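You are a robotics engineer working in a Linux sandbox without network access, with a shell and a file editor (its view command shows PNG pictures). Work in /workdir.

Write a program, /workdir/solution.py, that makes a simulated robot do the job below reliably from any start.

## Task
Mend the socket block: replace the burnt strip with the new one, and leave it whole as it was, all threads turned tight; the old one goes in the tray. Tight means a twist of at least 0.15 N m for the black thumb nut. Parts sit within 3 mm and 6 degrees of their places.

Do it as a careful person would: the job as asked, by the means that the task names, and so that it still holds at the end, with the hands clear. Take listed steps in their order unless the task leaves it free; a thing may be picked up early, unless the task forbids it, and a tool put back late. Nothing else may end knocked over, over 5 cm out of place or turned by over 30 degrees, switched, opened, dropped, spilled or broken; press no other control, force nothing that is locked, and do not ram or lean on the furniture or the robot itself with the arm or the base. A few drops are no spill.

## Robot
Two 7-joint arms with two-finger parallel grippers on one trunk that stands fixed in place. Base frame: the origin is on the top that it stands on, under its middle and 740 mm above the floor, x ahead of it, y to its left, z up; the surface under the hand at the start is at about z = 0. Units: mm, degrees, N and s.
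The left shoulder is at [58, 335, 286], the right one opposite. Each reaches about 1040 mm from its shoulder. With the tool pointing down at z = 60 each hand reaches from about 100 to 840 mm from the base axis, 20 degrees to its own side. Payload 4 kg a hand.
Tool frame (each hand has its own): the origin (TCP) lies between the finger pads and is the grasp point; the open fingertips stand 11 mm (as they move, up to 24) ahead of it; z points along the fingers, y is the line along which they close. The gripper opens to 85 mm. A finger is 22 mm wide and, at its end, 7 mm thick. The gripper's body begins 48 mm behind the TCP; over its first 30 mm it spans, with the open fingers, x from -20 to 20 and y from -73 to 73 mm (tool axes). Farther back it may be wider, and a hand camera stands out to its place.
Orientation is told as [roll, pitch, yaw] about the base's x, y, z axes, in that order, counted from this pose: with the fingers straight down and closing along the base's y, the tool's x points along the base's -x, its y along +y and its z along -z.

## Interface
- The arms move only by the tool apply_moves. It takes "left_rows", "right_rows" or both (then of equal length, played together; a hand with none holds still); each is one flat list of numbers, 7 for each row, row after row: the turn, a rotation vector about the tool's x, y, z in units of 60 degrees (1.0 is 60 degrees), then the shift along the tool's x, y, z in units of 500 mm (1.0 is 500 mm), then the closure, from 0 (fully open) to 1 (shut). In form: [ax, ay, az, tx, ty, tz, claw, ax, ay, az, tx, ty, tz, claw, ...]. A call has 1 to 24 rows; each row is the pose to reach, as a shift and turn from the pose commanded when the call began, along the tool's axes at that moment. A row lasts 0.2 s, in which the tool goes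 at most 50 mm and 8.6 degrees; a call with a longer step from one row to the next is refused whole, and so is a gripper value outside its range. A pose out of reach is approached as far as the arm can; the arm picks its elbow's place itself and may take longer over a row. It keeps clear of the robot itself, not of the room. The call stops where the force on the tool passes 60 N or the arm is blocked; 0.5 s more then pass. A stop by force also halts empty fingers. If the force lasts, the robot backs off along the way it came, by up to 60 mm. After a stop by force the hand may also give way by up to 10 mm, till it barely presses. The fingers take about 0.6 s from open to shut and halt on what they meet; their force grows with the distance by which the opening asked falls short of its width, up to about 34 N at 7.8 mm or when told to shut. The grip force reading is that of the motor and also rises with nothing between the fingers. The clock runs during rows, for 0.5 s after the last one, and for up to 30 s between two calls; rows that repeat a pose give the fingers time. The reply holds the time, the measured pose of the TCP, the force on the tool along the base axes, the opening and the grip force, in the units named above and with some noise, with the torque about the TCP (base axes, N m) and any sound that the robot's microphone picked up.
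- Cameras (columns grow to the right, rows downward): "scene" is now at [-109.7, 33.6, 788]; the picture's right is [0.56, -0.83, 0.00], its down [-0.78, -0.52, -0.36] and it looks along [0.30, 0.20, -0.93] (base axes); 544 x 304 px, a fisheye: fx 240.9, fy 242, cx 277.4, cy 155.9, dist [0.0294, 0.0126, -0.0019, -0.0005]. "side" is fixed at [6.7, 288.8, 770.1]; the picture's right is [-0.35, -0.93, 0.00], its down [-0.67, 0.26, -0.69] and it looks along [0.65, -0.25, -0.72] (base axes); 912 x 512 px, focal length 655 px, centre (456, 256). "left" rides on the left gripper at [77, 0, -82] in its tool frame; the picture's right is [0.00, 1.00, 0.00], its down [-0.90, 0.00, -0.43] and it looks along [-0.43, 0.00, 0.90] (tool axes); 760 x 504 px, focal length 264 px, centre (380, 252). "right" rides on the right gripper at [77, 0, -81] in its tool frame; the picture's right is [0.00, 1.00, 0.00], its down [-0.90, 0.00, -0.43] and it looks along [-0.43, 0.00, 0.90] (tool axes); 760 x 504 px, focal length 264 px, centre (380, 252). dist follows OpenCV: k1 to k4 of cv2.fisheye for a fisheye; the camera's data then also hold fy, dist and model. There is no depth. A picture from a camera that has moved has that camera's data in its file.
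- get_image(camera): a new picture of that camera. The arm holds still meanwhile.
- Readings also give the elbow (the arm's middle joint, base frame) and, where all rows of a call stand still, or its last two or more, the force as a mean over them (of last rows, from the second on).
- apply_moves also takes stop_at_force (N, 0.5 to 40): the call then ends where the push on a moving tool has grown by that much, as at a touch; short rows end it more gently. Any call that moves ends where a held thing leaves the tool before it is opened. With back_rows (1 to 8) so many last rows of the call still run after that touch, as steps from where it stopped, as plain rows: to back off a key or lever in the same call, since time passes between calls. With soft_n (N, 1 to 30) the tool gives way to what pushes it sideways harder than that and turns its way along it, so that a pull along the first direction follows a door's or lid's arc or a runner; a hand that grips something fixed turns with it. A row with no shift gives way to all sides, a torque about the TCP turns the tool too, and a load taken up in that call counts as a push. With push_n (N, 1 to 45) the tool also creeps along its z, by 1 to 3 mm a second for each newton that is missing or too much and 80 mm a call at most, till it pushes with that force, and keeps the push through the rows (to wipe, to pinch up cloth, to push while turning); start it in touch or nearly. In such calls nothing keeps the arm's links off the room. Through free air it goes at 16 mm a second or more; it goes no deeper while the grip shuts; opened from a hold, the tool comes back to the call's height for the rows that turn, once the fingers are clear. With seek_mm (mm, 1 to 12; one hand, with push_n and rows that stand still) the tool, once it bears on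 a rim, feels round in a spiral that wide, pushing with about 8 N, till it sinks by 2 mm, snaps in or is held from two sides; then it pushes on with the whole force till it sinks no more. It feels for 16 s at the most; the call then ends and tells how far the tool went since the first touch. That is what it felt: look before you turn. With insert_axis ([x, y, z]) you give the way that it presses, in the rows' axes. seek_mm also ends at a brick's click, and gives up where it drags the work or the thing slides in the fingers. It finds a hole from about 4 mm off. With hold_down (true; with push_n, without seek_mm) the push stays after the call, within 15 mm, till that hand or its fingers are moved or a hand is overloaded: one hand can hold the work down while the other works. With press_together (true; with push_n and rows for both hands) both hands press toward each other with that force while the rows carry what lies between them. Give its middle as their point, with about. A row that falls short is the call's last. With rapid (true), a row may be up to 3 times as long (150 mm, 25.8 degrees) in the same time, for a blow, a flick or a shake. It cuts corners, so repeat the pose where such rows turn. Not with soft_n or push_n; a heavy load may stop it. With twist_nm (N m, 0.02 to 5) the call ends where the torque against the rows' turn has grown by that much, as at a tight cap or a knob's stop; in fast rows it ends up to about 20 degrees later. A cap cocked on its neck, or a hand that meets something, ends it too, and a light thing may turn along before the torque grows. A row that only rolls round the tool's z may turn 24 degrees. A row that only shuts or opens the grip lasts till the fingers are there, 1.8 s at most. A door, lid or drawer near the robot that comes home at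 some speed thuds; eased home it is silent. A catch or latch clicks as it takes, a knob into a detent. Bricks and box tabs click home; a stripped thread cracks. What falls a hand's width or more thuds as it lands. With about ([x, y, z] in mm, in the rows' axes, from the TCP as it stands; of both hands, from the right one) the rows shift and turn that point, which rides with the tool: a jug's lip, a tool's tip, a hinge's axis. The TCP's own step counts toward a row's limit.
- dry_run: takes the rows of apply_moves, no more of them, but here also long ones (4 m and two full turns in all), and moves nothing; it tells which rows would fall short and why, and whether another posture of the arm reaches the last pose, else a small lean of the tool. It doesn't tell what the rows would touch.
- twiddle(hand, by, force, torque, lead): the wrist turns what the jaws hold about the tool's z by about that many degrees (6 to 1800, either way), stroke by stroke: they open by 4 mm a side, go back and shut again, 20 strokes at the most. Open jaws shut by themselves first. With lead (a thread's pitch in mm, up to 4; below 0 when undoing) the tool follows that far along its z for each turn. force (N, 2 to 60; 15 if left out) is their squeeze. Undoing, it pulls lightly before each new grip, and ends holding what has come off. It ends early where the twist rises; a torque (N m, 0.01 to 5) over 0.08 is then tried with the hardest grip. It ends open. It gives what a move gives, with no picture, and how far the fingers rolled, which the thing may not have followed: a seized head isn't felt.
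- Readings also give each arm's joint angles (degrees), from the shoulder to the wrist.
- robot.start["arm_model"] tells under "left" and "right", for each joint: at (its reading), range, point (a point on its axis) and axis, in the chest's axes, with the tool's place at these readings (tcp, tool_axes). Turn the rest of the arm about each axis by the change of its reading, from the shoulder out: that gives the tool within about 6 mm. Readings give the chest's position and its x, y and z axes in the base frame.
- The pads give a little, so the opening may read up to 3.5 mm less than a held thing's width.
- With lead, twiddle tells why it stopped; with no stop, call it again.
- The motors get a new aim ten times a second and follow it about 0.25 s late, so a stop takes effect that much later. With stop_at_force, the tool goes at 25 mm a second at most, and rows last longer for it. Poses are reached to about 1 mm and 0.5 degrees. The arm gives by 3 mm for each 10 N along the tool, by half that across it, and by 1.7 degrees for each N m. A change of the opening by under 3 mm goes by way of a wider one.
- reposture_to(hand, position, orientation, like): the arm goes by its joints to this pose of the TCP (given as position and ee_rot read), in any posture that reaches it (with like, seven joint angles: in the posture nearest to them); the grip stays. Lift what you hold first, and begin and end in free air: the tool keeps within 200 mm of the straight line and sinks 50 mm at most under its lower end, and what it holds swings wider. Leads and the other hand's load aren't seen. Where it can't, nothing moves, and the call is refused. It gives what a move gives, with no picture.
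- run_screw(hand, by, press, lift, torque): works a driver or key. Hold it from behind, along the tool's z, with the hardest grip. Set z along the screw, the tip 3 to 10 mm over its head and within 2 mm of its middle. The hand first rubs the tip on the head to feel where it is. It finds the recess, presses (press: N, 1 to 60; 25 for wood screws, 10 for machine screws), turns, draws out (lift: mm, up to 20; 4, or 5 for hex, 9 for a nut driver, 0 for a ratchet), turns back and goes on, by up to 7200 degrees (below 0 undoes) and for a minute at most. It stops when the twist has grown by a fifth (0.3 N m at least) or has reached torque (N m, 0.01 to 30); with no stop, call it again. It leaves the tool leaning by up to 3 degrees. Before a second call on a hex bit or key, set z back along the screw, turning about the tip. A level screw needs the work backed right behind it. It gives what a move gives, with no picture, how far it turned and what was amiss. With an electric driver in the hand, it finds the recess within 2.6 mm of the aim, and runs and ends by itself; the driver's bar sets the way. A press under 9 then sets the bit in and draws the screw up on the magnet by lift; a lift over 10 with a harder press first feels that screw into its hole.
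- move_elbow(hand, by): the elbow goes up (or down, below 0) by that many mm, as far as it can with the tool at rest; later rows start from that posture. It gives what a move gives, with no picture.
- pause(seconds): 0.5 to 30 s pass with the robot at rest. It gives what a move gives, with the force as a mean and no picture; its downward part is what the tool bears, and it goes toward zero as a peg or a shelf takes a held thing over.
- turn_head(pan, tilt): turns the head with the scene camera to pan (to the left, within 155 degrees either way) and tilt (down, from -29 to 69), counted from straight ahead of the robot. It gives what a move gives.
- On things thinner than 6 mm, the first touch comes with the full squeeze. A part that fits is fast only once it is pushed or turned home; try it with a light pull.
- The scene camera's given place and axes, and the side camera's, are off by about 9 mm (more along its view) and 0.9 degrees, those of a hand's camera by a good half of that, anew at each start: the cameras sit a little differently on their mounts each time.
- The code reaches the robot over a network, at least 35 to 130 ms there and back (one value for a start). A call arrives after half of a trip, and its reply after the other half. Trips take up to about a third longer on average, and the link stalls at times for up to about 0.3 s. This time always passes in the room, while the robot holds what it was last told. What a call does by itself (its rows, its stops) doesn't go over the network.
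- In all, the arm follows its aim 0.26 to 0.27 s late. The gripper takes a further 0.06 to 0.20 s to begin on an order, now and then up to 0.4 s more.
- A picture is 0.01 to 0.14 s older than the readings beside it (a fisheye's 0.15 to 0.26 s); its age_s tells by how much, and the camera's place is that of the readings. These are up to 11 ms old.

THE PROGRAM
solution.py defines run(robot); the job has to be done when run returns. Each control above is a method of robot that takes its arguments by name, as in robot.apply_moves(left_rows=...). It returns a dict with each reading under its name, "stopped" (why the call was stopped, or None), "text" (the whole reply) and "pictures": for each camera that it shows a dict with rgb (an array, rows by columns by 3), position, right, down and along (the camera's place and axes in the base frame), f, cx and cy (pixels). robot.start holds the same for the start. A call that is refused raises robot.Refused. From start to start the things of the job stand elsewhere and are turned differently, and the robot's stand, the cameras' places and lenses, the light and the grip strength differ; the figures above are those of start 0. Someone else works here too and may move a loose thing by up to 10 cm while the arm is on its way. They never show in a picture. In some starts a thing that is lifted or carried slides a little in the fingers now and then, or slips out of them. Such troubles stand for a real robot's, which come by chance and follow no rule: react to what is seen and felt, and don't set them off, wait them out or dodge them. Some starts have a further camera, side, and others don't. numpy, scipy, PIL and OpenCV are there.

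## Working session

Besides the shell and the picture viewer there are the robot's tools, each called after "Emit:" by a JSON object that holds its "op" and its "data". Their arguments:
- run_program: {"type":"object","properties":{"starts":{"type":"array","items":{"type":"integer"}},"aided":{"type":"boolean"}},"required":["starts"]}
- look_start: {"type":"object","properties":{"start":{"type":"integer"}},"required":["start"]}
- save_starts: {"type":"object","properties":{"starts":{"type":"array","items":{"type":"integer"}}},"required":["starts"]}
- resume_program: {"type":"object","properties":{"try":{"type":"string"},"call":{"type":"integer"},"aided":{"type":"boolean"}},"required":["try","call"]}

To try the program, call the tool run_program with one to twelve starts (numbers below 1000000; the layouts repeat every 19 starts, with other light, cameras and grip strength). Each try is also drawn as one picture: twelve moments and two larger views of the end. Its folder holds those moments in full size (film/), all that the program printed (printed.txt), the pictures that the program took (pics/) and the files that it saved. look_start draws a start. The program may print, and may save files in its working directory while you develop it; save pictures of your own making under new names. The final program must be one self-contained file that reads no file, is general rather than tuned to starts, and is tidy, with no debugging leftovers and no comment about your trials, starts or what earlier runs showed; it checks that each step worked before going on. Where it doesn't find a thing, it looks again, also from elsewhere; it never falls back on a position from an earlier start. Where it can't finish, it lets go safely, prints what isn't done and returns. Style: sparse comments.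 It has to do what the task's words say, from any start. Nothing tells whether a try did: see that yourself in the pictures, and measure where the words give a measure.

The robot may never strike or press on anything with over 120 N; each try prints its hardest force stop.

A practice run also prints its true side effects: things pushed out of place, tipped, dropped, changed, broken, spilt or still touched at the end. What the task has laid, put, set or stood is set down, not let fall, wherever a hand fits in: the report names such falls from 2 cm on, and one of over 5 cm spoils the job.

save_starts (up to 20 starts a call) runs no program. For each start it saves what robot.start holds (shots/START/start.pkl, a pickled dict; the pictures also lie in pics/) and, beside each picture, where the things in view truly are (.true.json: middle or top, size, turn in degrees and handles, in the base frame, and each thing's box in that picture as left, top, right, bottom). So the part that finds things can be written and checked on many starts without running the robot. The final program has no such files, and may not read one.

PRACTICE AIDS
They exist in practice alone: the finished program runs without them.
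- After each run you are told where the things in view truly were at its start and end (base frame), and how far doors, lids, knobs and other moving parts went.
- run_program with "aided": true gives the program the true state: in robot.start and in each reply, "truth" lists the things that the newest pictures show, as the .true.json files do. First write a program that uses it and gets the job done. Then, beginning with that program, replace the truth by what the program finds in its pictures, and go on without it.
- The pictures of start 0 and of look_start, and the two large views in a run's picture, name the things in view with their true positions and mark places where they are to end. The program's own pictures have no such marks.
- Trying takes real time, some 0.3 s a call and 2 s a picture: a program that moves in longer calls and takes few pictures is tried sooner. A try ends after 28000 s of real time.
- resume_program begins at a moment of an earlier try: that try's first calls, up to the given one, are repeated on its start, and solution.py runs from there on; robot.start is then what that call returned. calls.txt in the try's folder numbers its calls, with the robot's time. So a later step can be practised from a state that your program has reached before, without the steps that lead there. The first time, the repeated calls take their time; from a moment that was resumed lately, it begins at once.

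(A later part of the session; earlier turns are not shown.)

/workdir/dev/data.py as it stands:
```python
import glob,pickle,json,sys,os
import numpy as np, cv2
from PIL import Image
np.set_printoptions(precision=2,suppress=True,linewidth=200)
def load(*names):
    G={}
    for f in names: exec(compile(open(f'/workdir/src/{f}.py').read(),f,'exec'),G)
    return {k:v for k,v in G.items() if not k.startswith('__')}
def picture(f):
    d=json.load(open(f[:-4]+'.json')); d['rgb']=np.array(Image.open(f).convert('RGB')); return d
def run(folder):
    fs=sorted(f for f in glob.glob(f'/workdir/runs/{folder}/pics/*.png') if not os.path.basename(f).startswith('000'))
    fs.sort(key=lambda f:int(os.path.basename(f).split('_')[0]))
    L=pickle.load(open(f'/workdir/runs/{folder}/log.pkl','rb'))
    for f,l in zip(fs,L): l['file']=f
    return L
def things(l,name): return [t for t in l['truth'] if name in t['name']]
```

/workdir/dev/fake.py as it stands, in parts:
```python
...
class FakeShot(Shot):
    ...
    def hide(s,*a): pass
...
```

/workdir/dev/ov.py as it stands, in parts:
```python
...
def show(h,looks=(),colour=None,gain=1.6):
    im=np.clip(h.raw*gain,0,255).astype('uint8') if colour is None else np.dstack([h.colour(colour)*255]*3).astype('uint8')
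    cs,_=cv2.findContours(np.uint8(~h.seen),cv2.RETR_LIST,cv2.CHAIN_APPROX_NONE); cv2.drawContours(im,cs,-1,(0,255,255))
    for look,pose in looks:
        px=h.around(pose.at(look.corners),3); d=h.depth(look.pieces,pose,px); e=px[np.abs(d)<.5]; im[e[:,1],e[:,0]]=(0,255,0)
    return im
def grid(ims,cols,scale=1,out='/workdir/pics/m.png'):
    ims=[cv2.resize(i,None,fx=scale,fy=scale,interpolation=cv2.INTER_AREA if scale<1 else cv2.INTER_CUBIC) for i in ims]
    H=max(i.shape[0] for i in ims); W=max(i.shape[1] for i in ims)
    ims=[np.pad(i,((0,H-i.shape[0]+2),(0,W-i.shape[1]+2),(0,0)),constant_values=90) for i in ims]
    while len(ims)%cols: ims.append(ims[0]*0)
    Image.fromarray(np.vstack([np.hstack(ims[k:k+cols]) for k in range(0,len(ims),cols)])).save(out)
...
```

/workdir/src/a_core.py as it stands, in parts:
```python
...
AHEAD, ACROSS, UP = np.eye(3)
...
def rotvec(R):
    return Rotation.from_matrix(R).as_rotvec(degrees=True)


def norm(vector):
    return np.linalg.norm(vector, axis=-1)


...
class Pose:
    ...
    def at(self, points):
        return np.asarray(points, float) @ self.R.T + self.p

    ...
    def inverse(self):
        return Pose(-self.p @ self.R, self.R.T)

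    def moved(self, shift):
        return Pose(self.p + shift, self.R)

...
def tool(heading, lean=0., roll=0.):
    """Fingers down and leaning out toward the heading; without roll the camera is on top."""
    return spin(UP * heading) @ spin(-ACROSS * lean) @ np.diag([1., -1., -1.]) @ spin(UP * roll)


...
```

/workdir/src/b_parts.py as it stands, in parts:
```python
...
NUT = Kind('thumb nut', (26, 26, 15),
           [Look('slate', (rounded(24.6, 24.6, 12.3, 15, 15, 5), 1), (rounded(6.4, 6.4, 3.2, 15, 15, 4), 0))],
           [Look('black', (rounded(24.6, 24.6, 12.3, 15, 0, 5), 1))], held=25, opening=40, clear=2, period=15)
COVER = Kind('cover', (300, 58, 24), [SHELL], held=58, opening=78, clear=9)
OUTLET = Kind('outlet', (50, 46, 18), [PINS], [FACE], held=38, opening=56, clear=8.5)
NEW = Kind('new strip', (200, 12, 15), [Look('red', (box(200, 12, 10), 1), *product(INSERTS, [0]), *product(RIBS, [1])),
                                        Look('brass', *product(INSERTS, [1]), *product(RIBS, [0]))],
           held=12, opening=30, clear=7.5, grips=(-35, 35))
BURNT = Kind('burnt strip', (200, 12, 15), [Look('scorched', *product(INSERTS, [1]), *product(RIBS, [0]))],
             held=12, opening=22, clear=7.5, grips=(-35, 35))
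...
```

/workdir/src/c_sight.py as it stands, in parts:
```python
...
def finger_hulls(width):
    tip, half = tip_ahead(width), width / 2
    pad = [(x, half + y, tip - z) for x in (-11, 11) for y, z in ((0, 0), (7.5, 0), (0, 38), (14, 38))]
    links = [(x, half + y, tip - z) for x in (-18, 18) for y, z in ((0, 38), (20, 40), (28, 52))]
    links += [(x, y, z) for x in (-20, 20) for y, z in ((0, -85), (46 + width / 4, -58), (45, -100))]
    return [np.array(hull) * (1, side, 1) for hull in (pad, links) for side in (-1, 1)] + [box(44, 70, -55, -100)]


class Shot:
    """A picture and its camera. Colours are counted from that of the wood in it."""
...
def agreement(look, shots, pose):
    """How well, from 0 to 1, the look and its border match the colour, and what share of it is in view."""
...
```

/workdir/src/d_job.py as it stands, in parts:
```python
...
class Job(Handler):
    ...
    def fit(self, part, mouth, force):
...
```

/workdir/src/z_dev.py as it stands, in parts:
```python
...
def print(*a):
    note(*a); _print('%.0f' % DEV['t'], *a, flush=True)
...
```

```bash
cd /workdir/dev && cat > ov2.py <<'E'
from data import *
globals().update(load('a_core','b_parts','c_sight'))
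from ov import show,grid
KINDS={'new strip':(NEW,'new strip'),'cover':(COVER,'block cover'),'outlet':(OUTLET,'white outlet'),'thumb nut':(NUT,'thumb nut'),'burnt strip':(BURNT,'burnt strip')}
def shot(l,hide=True):
    p=picture(l['file']); h=Shot(p); h.camera=h.given@Pose(*l['mounts'][l['cam']]); h.raw=p['rgb']; a=l['arms'][l['cam']]; h.tool=Pose(a[0],a[1]); h.width=a[3]
    if hide:
        for c in finger_hulls(a[3]): h.hide(c,h.tool)
    return h
E
cat > u2.py <<'E'
from ov2 import *
ims=[]
for s in sys.argv[1:]:
    L=run(s); print(s)
    for i,l in enumerate(L):
        if 'check_hold' not in l['tag']: continue
        K,n=KINDS[l['held'][0]]; h=shot(l); P=h.tool@Pose(*l['held'][1:])
        t=min(things(l,n),key=lambda t:norm(h.tool.p-t['centre']))
        e=(np.array(t['centre'])-P.at(UP*K.size[2]/2))@P.R
        out=''
        for ways in ([2],[0,2]+[4]*K.long):
            F=fit(K.looks,[h],P,ways); d=P.inverse()@F
            out+=' | %s %5.1f ag %.2f'%(d.p[[0,2]],rotvec(d.R)[1],agreement(K.looks[-1],[h],F)[0])
        print('%2d %s %-12s %-5s'%(i,l['cam'][0],K.name,'fit' if 'set_down' not in l['tag'] else 'down'),'true',e,t['tilt'],out)
        if s==sys.argv[-1]: ims.append(show(h,[(k,F) for k in K.looks],gain=1.8)[120:420,230:530])
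grid(ims,5,1)
E
python3 u2.py 014_start40 014_start41 014_start53 014_start56
```

```text
014_start40
14 l thumb nut    down  true [ 0.99  0.08 -0.38] 0  | [ 0.   -1.42]   0.0 ag 0.98 | [-0.51 -1.99]   0.0 ag 0.98
17 l thumb nut    down  true [-0.3   0.2  -0.08] 0  | [ 0.   -0.58]   0.0 ag 0.97 | [-3.  -3.9]   0.0 ag 0.99
21 l cover        down  true [-0.92  0.67 -0.34] 0  | [0.   0.37]   0.0 ag 0.99 | [0.01 0.21]  -0.2 ag 0.99
25 l outlet       down  true [ 0.26 -0.08 -0.95] 0  | [-0.   -0.58]   0.0 ag 0.57 | [-38.38 -50.  ]   0.0 ag 0.58
27 l outlet       down  true [-0.2   0.38 -0.55] 0  | [ 0.   -0.55]   0.0 ag 0.53 | [-40.42 -49.99]   0.0 ag 0.53
29 l outlet       down  true [ 1.25  0.43 -0.65] 0  | [ 0.   -1.68]   0.0 ag 0.61 | [-33.91 -40.61]   0.0 ag 0.64
39 l burnt strip  down  true [-0.64  0.29 -4.2 ] 0  | [ 0.   -2.24]   0.0 ag 0.94 | [-0.2  -2.17]  -2.5 ag 0.94
46 l new strip    fit   true [ 0.19 -0.13 -0.97] 0  | [ 0.   -0.06]   0.0 ag 0.92 | [-0.23 -0.32]  -0.1 ag 0.93
52 l outlet       fit   true [-0.71 -0.24 -0.15] 0  | [-0.    1.17]   0.0 ag 0.29 | [-42.16 -50.  ]   0.0 ag 0.31
58 l outlet       fit   true [ 0.13  0.36 -0.75] 0  | [-0.   -0.29]   0.0 ag 0.46 | [-40.14 -50.  ]   0.0 ag 0.48
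64 l outlet       fit   true [-0.45  0.27 -0.95] 0  | [ 0.   -0.32]   0.0 ag 0.25 | [-42.72 -50.  ]   0.0 ag 0.26
70 l cover        fit   true [-0.67  0.01 -0.05] 0  | [0.   0.12]   0.0 ag 0.99 | [0.5  0.09]  -0.2 ag 0.99
76 l thumb nut    fit   true [-0.22 -0.03 -0.45] 1  | [-0.    1.08]   0.0 ag 0.96 | [-1.94 -1.12]   0.0 ag 0.97
82 l thumb nut    fit   true [-0.72  0.54 -0.15] 0  | [0.   1.18]   0.0 ag 0.94 | [0.15 1.35]   0.0 ag 0.94
92 l thumb nut    fit   true [-0.6  -0.16 -0.6 ] 0  | [0.   0.78]   0.0 ag 0.97 | [-1.33 -0.76]   0.0 ag 0.97
014_start41
14 l new strip    down  true [-0.92 -0.01  0.87] 1  | [-0.    1.31]   0.0 ag 0.93 | [-1.38 -0.23]   0.4 ag 0.94
19 l thumb nut    down  true [-0.13 -0.14 -0.04] 0  | [0.   0.84]   0.0 ag 0.96 | [-4.61 -3.98]   0.0 ag 0.98
22 l thumb nut    down  true [-0.13  0.32  0.36] 1  | [0.   0.97]   0.0 ag 0.96 | [-3.54 -2.69]   0.0 ag 0.98
26 l cover        down  true [ 0.43 -0.27  1.29] 0  | [ 0.  -1.1]   0.0 ag 0.91 | [ 0.58 -1.19]  -0.2 ag 0.93
30 l outlet       down  true [ 0.97 -0.01  0.1 ] 0  | [ 0.   -0.45]   0.0 ag 0.84 | [-0.22 -0.71]   0.0 ag 0.84
32 l outlet       down  true [1.72 0.92 0.09] 0  | [-0.   -0.93]   0.0 ag 0.83 | [-1.28 -2.39]   0.0 ag 0.83
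34 l outlet       down  true [ 0.83 -0.25 -0.2 ] 0  | [ 0.   -0.91]   0.0 ag 0.86 | [-0.68 -1.68]   0.0 ag 0.86
44 l burnt strip  down  true [ 0.24  0.28 -1.87] 2  | [ 0.   -4.94]   0.0 ag 0.96 | [-1.53 -6.56]   2.2 ag 0.98
51 l new strip    fit   true [-0.12 -0.19  0.57] 0  | [ 0.   -9.28]   0.0 ag 0.93 | [ 2.33 -7.15]  -2.7 ag 0.93
57 l outlet       fit   true [ 0.72 -0.54  0.9 ] 0  | [0.   0.39]   0.0 ag 0.48 | [-43.35 -49.96]   0.0 ag 0.49
63 l outlet       fit   true [ 1.34 -0.57  0.9 ] 1  | [ 0.   -0.51]   0.0 ag 0.57 | [-37.44 -40.57]   0.0 ag 0.60
69 l outlet       fit   true [ 0.32 -0.46  0.8 ] 1  | [0.   0.33]   0.0 ag 0.58 | [-37.48 -40.7 ]   0.0 ag 0.60
75 l cover        fit   true [1.11 0.25 0.8 ] 0  | [ 0.   -1.34]   0.0 ag 0.93 | [ 0.79 -1.14]  -0.1 ag 0.96
81 l thumb nut    fit   true [ 0.16 -0.35  1.19] 0  | [-0.    0.89]   0.0 ag 0.96 | [-0.33  0.55]   0.0 ag 0.96
87 l thumb nut    fit   true [ 0.22 -0.37  0.49] 1  | [-0.    1.32]   0.0 ag 0.90 | [1.39 2.78]   0.0 ag 0.88
91 l thumb nut    fit   true [1.01 0.63 1.57] 0  | [0.   0.71]   0.0 ag 0.91 | [0.61 1.39]   0.0 ag 0.90
014_start53
13 r new strip    down  true [-0.96 -0.22 -2.73] 3  | [  0.   -19.94]   0.0 ag 0.80 | [-5.59 -8.84]   2.6 ag 0.89
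21 l thumb nut    down  true [ 0.1  -0.21  0.05] 1  | [ 0.   -0.35]   0.0 ag 0.97 | [-0.71 -2.02]   0.0 ag 0.98
24 l thumb nut    down  true [-0.3   0.33 -0.14] 0  | [-0.   0.6]   0.0 ag 0.97 | [-3.68 -3.5 ]   0.0 ag 0.98
28 l cover        down  true [ 0.1   0.43 -0.5 ] 0  | [ 0.   -1.39]   0.0 ag 0.91 | [ 0.54 -0.68]   0.6 ag 0.94
32 l outlet       down  true [ 0.55  0.14 -0.21] 0  | [ 0.   -1.94]   0.0 ag 0.47 | [-37.84 -50.  ]   0.0 ag 0.50
34 l outlet       down  true [ 1.35 -0.27 -0.21] 0  | [-0.   -2.24]   0.0 ag 0.65 | [-26.29 -38.55]   0.0 ag 0.66
36 l outlet       down  true [ 0.84 -0.07 -0.81] 0  | [ 0.   -1.64]   0.0 ag 0.69 | [ 0.3 -1.3]   0.0 ag 0.69
41 l burnt strip  down  true [ 0.24  0.18 -0.01] 0  | [0.  0.5]   0.0 ag 0.95 | [-0.62 -1.11]   1.8 ag 0.96
48 l new strip    fit   true [-0.07 -0.1   0.89] 0  | [ 0.   -0.74]   0.0 ag 0.92 | [ 0.39 -0.25]  -0.1 ag 0.92
54 l outlet       fit   true [-0.97 -0.06 -0.01] 0  | [-0.  -0.1]   0.0 ag 0.18 | [-39.48 -50.  ]   0.0 ag 0.20
60 l outlet       fit   true [-0.04 -0.2  -0.2 ] 0  | [ 0.   -0.24]   0.0 ag 0.32 | [-38.95 -50.  ]   0.0 ag 0.35
66 l outlet       fit   true [-0.12  0.26  0.39] 0  | [-0.   -0.33]   0.0 ag 0.26 | [-40.48 -50.  ]   0.0 ag 0.27
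72 l cover        fit   true [ 0.26 -0.15  0.29] 0  | [ 0.   -0.45]   0.0 ag 0.98 | [0.78 0.01]   0.1 ag 0.99
78 l thumb nut    fit   true [-0.44 -0.72 -0.01] 1  | [0.   0.62]   0.0 ag 0.95 | [-0.28  0.31]   0.0 ag 0.95
84 l thumb nut    fit   true [-0.15 -0.51  0.3 ] 1  | [0.   0.38]   0.0 ag 0.96 | [-1.71 -3.97]   0.0 ag 0.97
014_start56
14 l thumb nut    down  true [ 0.35  0.18 -0.13] 0  | [-0.    0.24]   0.0 ag 0.97 | [-4.11 -4.36]   0.0 ag 0.99
17 l thumb nut    down  true [ 0.06 -0.65 -0.13] 0  | [0.   0.86]   0.0 ag 0.97 | [-2.5 -2. ]   0.0 ag 0.98
21 l cover        down  true [-0.09 -0.4  -5.5 ] 0  | [ 0.   -6.05]   0.0 ag 0.98 | [-0.1  -5.82]   0.3 ag 0.98
25 l outlet       down  true [ 1.43 -0.36 -0.3 ] 0  | [ 0.   -1.45]   0.0 ag 0.52 | [-39.32 -50.  ]   0.0 ag 0.53
27 l outlet       down  true [ 2.17  0.27 -0.4 ] 0  | [ 0.   -2.54]   0.0 ag 0.58 | [-40.82 -49.98]   0.0 ag 0.63
29 l outlet       down  true [ 2.73 -0.04 -0.19] 0  | [ 0.   -2.02]   0.0 ag 0.53 | [-42.41 -49.95]   0.0 ag 0.59
34 l burnt strip  down  true [ 0.23  0.6  -0.03] 0  | [ 0.   -1.04]   0.0 ag 0.97 | [-0.64 -2.65]   2.3 ag 0.97
41 l new strip    fit   true [ 0.72 -0.46  0.5 ] 0  | [ 0.   -0.38]   0.0 ag 0.93 | [ 0.13 -0.32]   0.1 ag 0.93
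47 l outlet       fit   true [ 0.13 -0.75 -0.19] 0  | [ 0.   -0.03]   0.0 ag 0.30 | [-40.67 -50.  ]   0.0 ag 0.30
53 l outlet       fit   true [ 0.6  -0.26  0.71] 0  | [0.   0.46]   0.0 ag 0.17 | [-43.77 -50.  ]   0.0 ag 0.20
59 l outlet       fit   true [-0.15  0.15  0.6 ] 0  | [ 0.   -0.25]   0.0 ag 0.03 | [-40.67 -50.  ]   0.0 ag 0.02
65 l cover        fit   true [ 0.13 -0.47  0.9 ] 0  | [ 0.   -0.52]   0.0 ag 0.90 | [0.6  0.56]   0.6 ag 0.93
71 l thumb nut    fit   true [-0.81  0.24  0.01] 1  | [0.   0.79]   0.0 ag 0.96 | [0.88 1.72]   0.0 ag 0.95
77 l thumb nut    fit   true [0.25 0.32 0.21] 0  | [0.   0.99]   0.0 ag 0.91 | [-2.75 -2.05]   0.0 ag 0.96
```

View /workdir/pics/m.png

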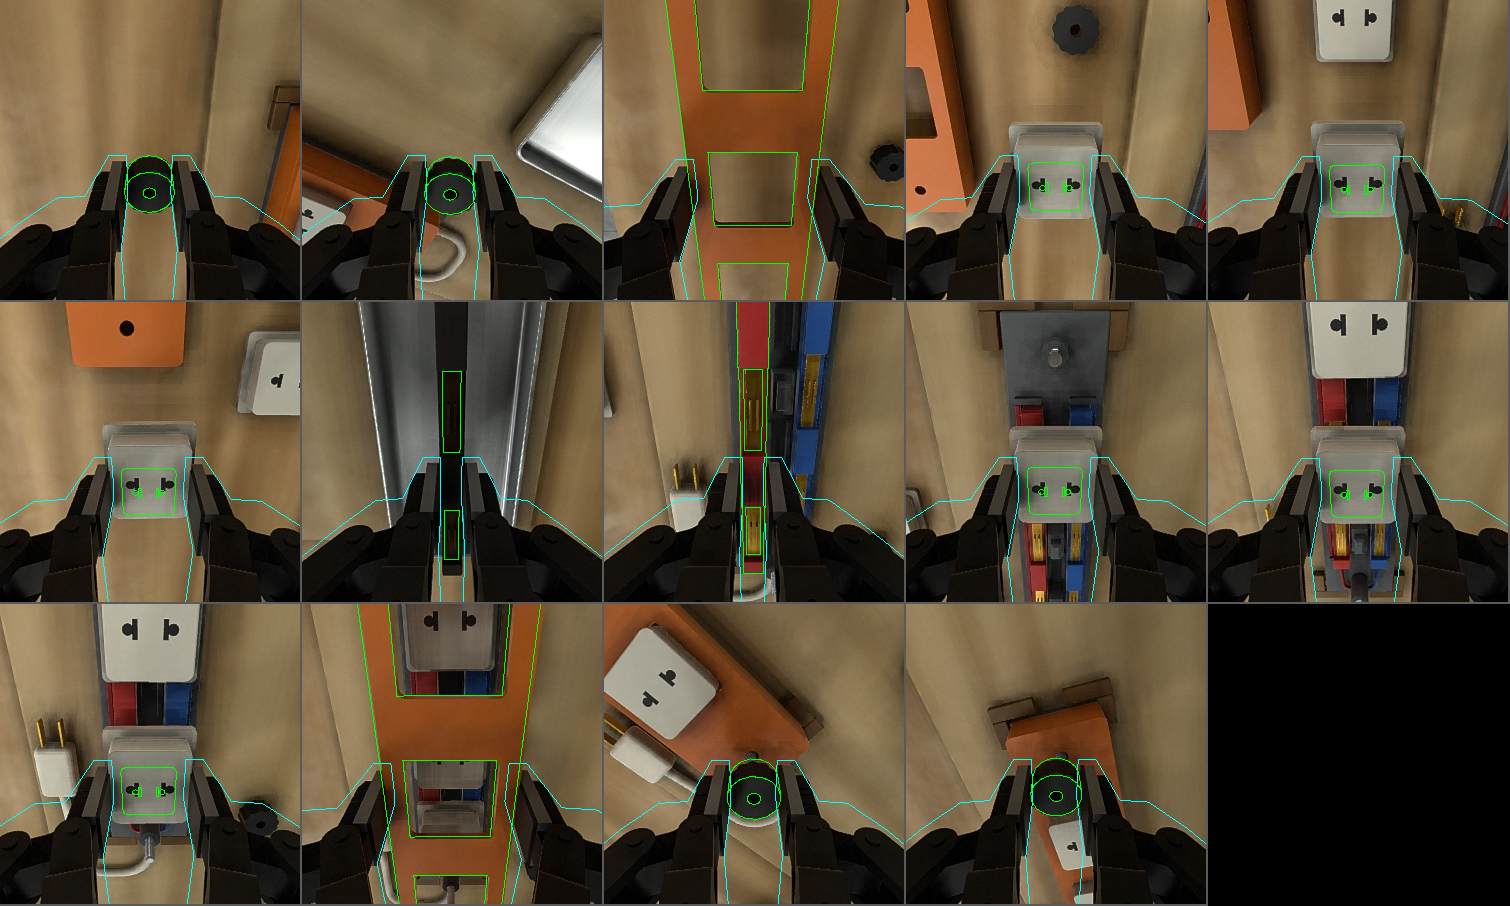

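```bash
cd /workdir/dev && cat > u3.py <<'E'
from ov2 import *
ims=[]
for s,i in (('014_start41',51),('014_start40',46),('014_start53',48)):
    l=run(s)[i]; h=shot(l); P=h.tool@Pose(*l['held'][1:])
    for looks in (NEW.looks,NEW.looks[1:],NEW.looks[:1]):
        print(s,[ (P.inverse()@fit(looks,[h],P.moved(UP*z),[2])).p[2].round(1) for z in (0,5)])
    ims+=[show(h,[(k,P) for k in NEW.looks],gain=1.8)[0:420,280:480],show(h,(),'red')[0:420,280:480],show(h,(),'brass')[0:420,280:480]]
grid(ims,9,1)
E
python3 u3.py
```

```text
014_start41 [np.float64(-9.3), np.float64(-9.6)]
014_start41 [np.float64(-6.5), np.float64(-8.5)]
014_start41 [np.float64(-9.4), np.float64(-9.7)]
014_start40 [np.float64(-0.1), np.float64(-0.1)]
014_start40 [np.float64(-0.4), np.float64(-0.4)]
014_start40 [np.float64(0.0), np.float64(-0.1)]
014_start53 [np.float64(-0.7), np.float64(-0.7)]
014_start53 [np.float64(-1.2), np.float64(-1.3)]
014_start53 [np.float64(-0.4), np.float64(-0.3)]
```

View /workdir/pics/m.png

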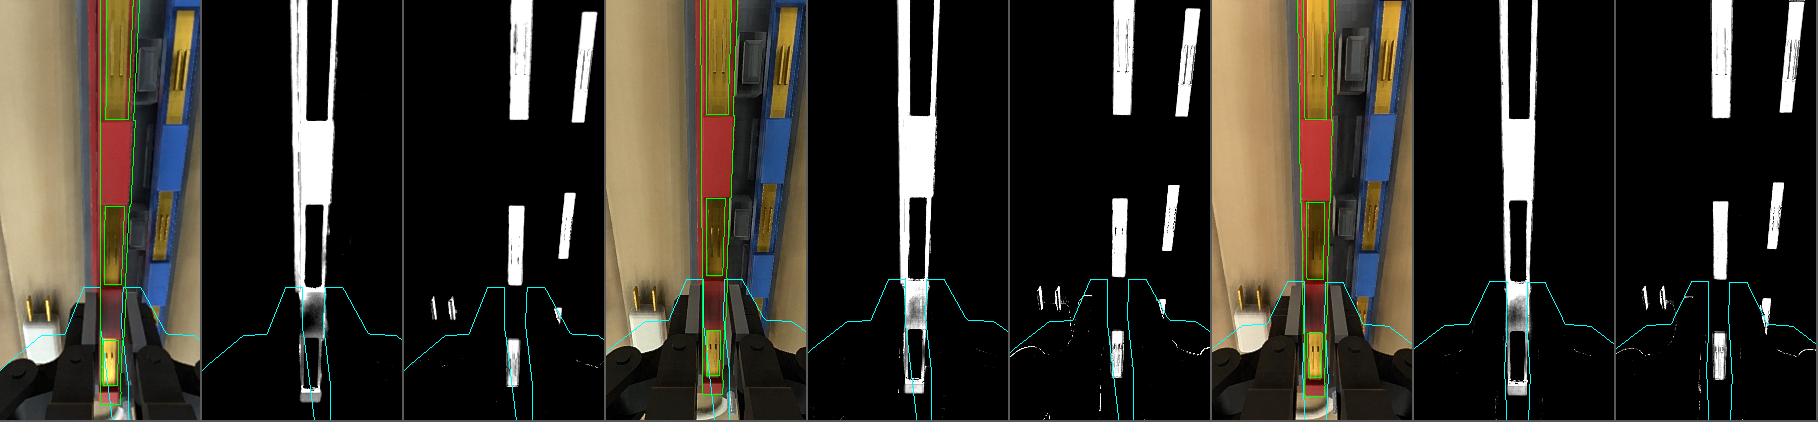

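```bash
cd /workdir/dev && cat > u2.py <<'E'
from ov2 import *
for s in sys.argv[1:]:
    L=run(s); print(s)
    for i,l in enumerate(L):
        if 'check_hold' not in l['tag']: continue
        K,n=KINDS[l['held'][0]]; h=shot(l); P=h.tool@Pose(*l['held'][1:])
        if 'set_down' in l['tag'] and K is not COVER: continue
        t=min(things(l,n),key=lambda t:norm(h.tool.p-t['centre']))
        e=(np.array(t['centre'])-P.at(UP*K.size[2]/2))@P.R
        out=''
        for ways in ([1,2]+[5]*K.long,[0,1,2,4,5])[:1+K.long]:
            for z in (0,7):
                Q=P.moved(UP*z)
                F=fit(K.looks,[h],Q,ways); d=P.inverse()@F
                out+=' | %s %4.1f ag %.2f'%(d.p.round(1),rotvec(d.R)[1],agreement(K.looks[0],[h],F)[0])
        print('%2d %-7s'%(i,K.name[:7]),'true',e.round(1),out)
E
python3 u2.py 014_start40 014_start41 014_start53 014_start56
```

```text
014_start40
21 cover   true [-0.9  0.7 -0.3]  | [-0.   0.1  0.4] -0.0 ag 0.99 | [-0.   0.1  0.4] -0.0 ag 0.99 | [0.  0.1 0.2] -0.2 ag 0.99 | [0.  0.1 0.2] -0.2 ag 0.99
46 new str true [ 0.2 -0.1 -1. ]  | [-0.   0.3  0.3]  0.0 ag 0.89 | [0.  0.3 0.4]  0.0 ag 0.89 | [-0.3  0.2 -0.2]  0.5 ag 0.89 | [-0.3  0.2 -0.2]  0.5 ag 0.89
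52 outlet  true [-0.7 -0.2 -0.1]  | [-0.  -0.5  1.1]  0.0 ag 0.92 | [-0.1 -7.6  1.1]  0.0 ag 0.01
58 outlet  true [ 0.1  0.4 -0.7]  | [-0.  -9.2 -0.2]  0.0 ag 0.03 | [-0.   0.1 -0.3]  0.0 ag 0.91
64 outlet  true [-0.5  0.3 -0.9]  | [ 0.  -0.1 -0.3]  0.0 ag 0.90 | [ 0.  -0.1 -0.3]  0.0 ag 0.90
70 cover   true [-0.7  0.  -0. ]  | [0.  0.2 0.1]  0.0 ag 0.99 | [-0.   0.2  0.1]  0.0 ag 0.99 | [0.5 0.2 0.1] -0.2 ag 0.99 | [0.5 0.2 0.1] -0.2 ag 0.99
76 thumb n true [-0.2 -0.  -0.4]  | [0.  0.4 1.1]  0.0 ag 0.97 | [0.  0.4 1.1]  0.0 ag 0.97
82 thumb n true [-0.7  0.5 -0.1]  | [0.  0.1 1.2]  0.0 ag 0.98 | [0.  0.1 1.2]  0.0 ag 0.98
92 thumb n true [-0.6 -0.2 -0.6]  | [0.  0.3 0.8]  0.0 ag 0.97 | [-0.   0.3  0.8]  0.0 ag 0.97
014_start41
26 cover   true [ 0.4 -0.3  1.3]  | [-0.   0.9  0.2] -0.0 ag 0.99 | [0.  0.9 0.2]  0.0 ag 0.99 | [ 0.7  0.9 -0.2] -0.5 ag 0.99 | [ 0.7  0.9 -0.2] -0.5 ag 0.99
51 new str true [-0.1 -0.2  0.6]  | [ 0.  -1.2 -0.8] -0.0 ag 0.87 | [-0.  -1.2 -0.8] -0.0 ag 0.87 | [ 0.4 -1.1 -1.6] -0.9 ag 0.86 | [ 0.4 -1.1 -1.6] -0.9 ag 0.86
57 outlet  true [ 0.7 -0.5  0.9]  | [-0.   0.2  0.4]  0.0 ag 0.95 | [-0.   0.2  0.4]  0.0 ag 0.95
63 outlet  true [ 1.3 -0.6  0.9]  | [ 0.   0.6 -0.5]  0.0 ag 0.95 | [ 0.   0.6 -0.5]  0.0 ag 0.95
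69 outlet  true [ 0.3 -0.5  0.8]  | [0.  0.5 0.3]  0.0 ag 0.95 | [-0.   0.5  0.3]  0.0 ag 0.95
75 cover   true [1.1 0.2 0.8]  | [ 0.   0.7 -0.3] -0.0 ag 0.98 | [-0.   0.7 -0.3] -0.0 ag 0.98 | [ 0.9  0.7 -0.4] -0.4 ag 0.99 | [ 0.9  0.7 -0.4] -0.4 ag 0.99
81 thumb n true [ 0.2 -0.4  1.2]  | [-0.   0.2  0.9]  0.0 ag 0.98 | [-0.   0.2  0.9]  0.0 ag 0.98
87 thumb n true [ 0.2 -0.4  0.5]  | [-0.   0.2  1.3]  0.0 ag 0.97 | [0.  0.2 1.3]  0.0 ag 0.97
91 thumb n true [1.  0.6 1.6]  | [0.  0.2 0.7]  0.0 ag 0.98 | [0.  0.2 0.7]  0.0 ag 0.98
014_start53
28 cover   true [ 0.1  0.4 -0.5]  | [ 0.   0.8 -0.3]  0.0 ag 0.99 | [-0.   0.8 -0.3]  0.0 ag 0.99 | [ 0.8  0.8 -0.2] -0.1 ag 0.99 | [ 0.8  0.8 -0.2] -0.1 ag 0.99
48 new str true [-0.1 -0.1  0.9]  | [ 0.  -0.3 -1.1] -0.0 ag 0.95 | [ 0.  -0.3 -1.1]  0.0 ag 0.95 | [ 0.1 -0.3 -1.2]  0.5 ag 0.95 | [ 0.1 -0.3 -1.2]  0.5 ag 0.95
54 outlet  true [-1.  -0.1 -0. ]  | [-0.  -0.1 -0.1]  0.0 ag 0.90 | [ 0.  -0.1 -0.1]  0.0 ag 0.90
60 outlet  true [-0.  -0.2 -0.2]  | [ 0.   0.1 -0.2]  0.0 ag 0.92 | [ 0.   0.1 -0.2]  0.0 ag 0.92
66 outlet  true [-0.1  0.3  0.4]  | [ 0.   0.  -0.3]  0.0 ag 0.92 | [ 0.   0.  -0.3]  0.0 ag 0.92
72 cover   true [ 0.3 -0.1  0.3]  | [ 0.  -0.3  0. ] -0.0 ag 0.99 | [ 0.  -0.3  0. ] -0.0 ag 0.99 | [ 0.9 -0.3  0.2] -0.2 ag 0.99 | [ 0.9 -0.3  0.2] -0.2 ag 0.99
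78 thumb n true [-0.4 -0.7 -0. ]  | [-0.  -0.4  0.6]  0.0 ag 0.98 | [-0.  -0.4  0.6]  0.0 ag 0.98
84 thumb n true [-0.2 -0.5  0.3]  | [ 0.  -0.5  0.4]  0.0 ag 0.90 | [-0.  -0.5  0.4]  0.0 ag 0.90
014_start56
21 cover   true [-0.1 -0.4 -5.5]  | [ 0.  -0.6 -5.5] -0.0 ag 0.99 | [ 0.  -0.6 -5.5] -0.0 ag 0.99 | [ 0.  -0.6 -5.5]  0.0 ag 0.99 | [ 0.  -0.6 -5.5]  0.0 ag 0.99
41 new str true [ 0.7 -0.5  0.5]  | [-0.  -0.2 -0.5] -0.0 ag 0.97 | [ 0.  -0.2 -0.5]  0.0 ag 0.97 | [ 0.  -0.2 -0.8]  0.5 ag 0.97 | [ 0.  -0.2 -0.8]  0.5 ag 0.97
47 outlet  true [ 0.1 -0.8 -0.2]  | [ 0.  -9.5  0.3]  0.0 ag 0.04 | [ 0.  -1.2  0.1]  0.0 ag 0.94
53 outlet  true [ 0.6 -0.3  0.7]  | [ 0.  -0.8  0.5]  0.0 ag 0.93 | [-0.  -0.8  0.5]  0.0 ag 0.93
59 outlet  true [-0.2  0.2  0.6]  | [  0.  -10.4  -0.7]  0.0 ag 0.05 | [-0.  -0.5 -0.2]  0.0 ag 0.92
65 cover   true [ 0.1 -0.5  0.9]  | [ 0.  -0.8  0.7] -0.0 ag 0.98 | [ 0.  -0.8  0.7] -0.0 ag 0.98 | [ 0.8 -0.8  0.9]  0.0 ag 0.99 | [ 0.8 -0.8  0.9]  0.0 ag 0.99
71 thumb n true [-0.8  0.2  0. ]  | [-0.  -0.4  0.7]  0.0 ag 0.95 | [ 0.  -0.4  0.7]  0.0 ag 0.95
77 thumb n true [0.2 0.3 0.2]  | [ 0.  -1.2  1.5]  0.0 ag 0.97 | [-0.  -1.2  1.5]  0.0 ag 0.97
```

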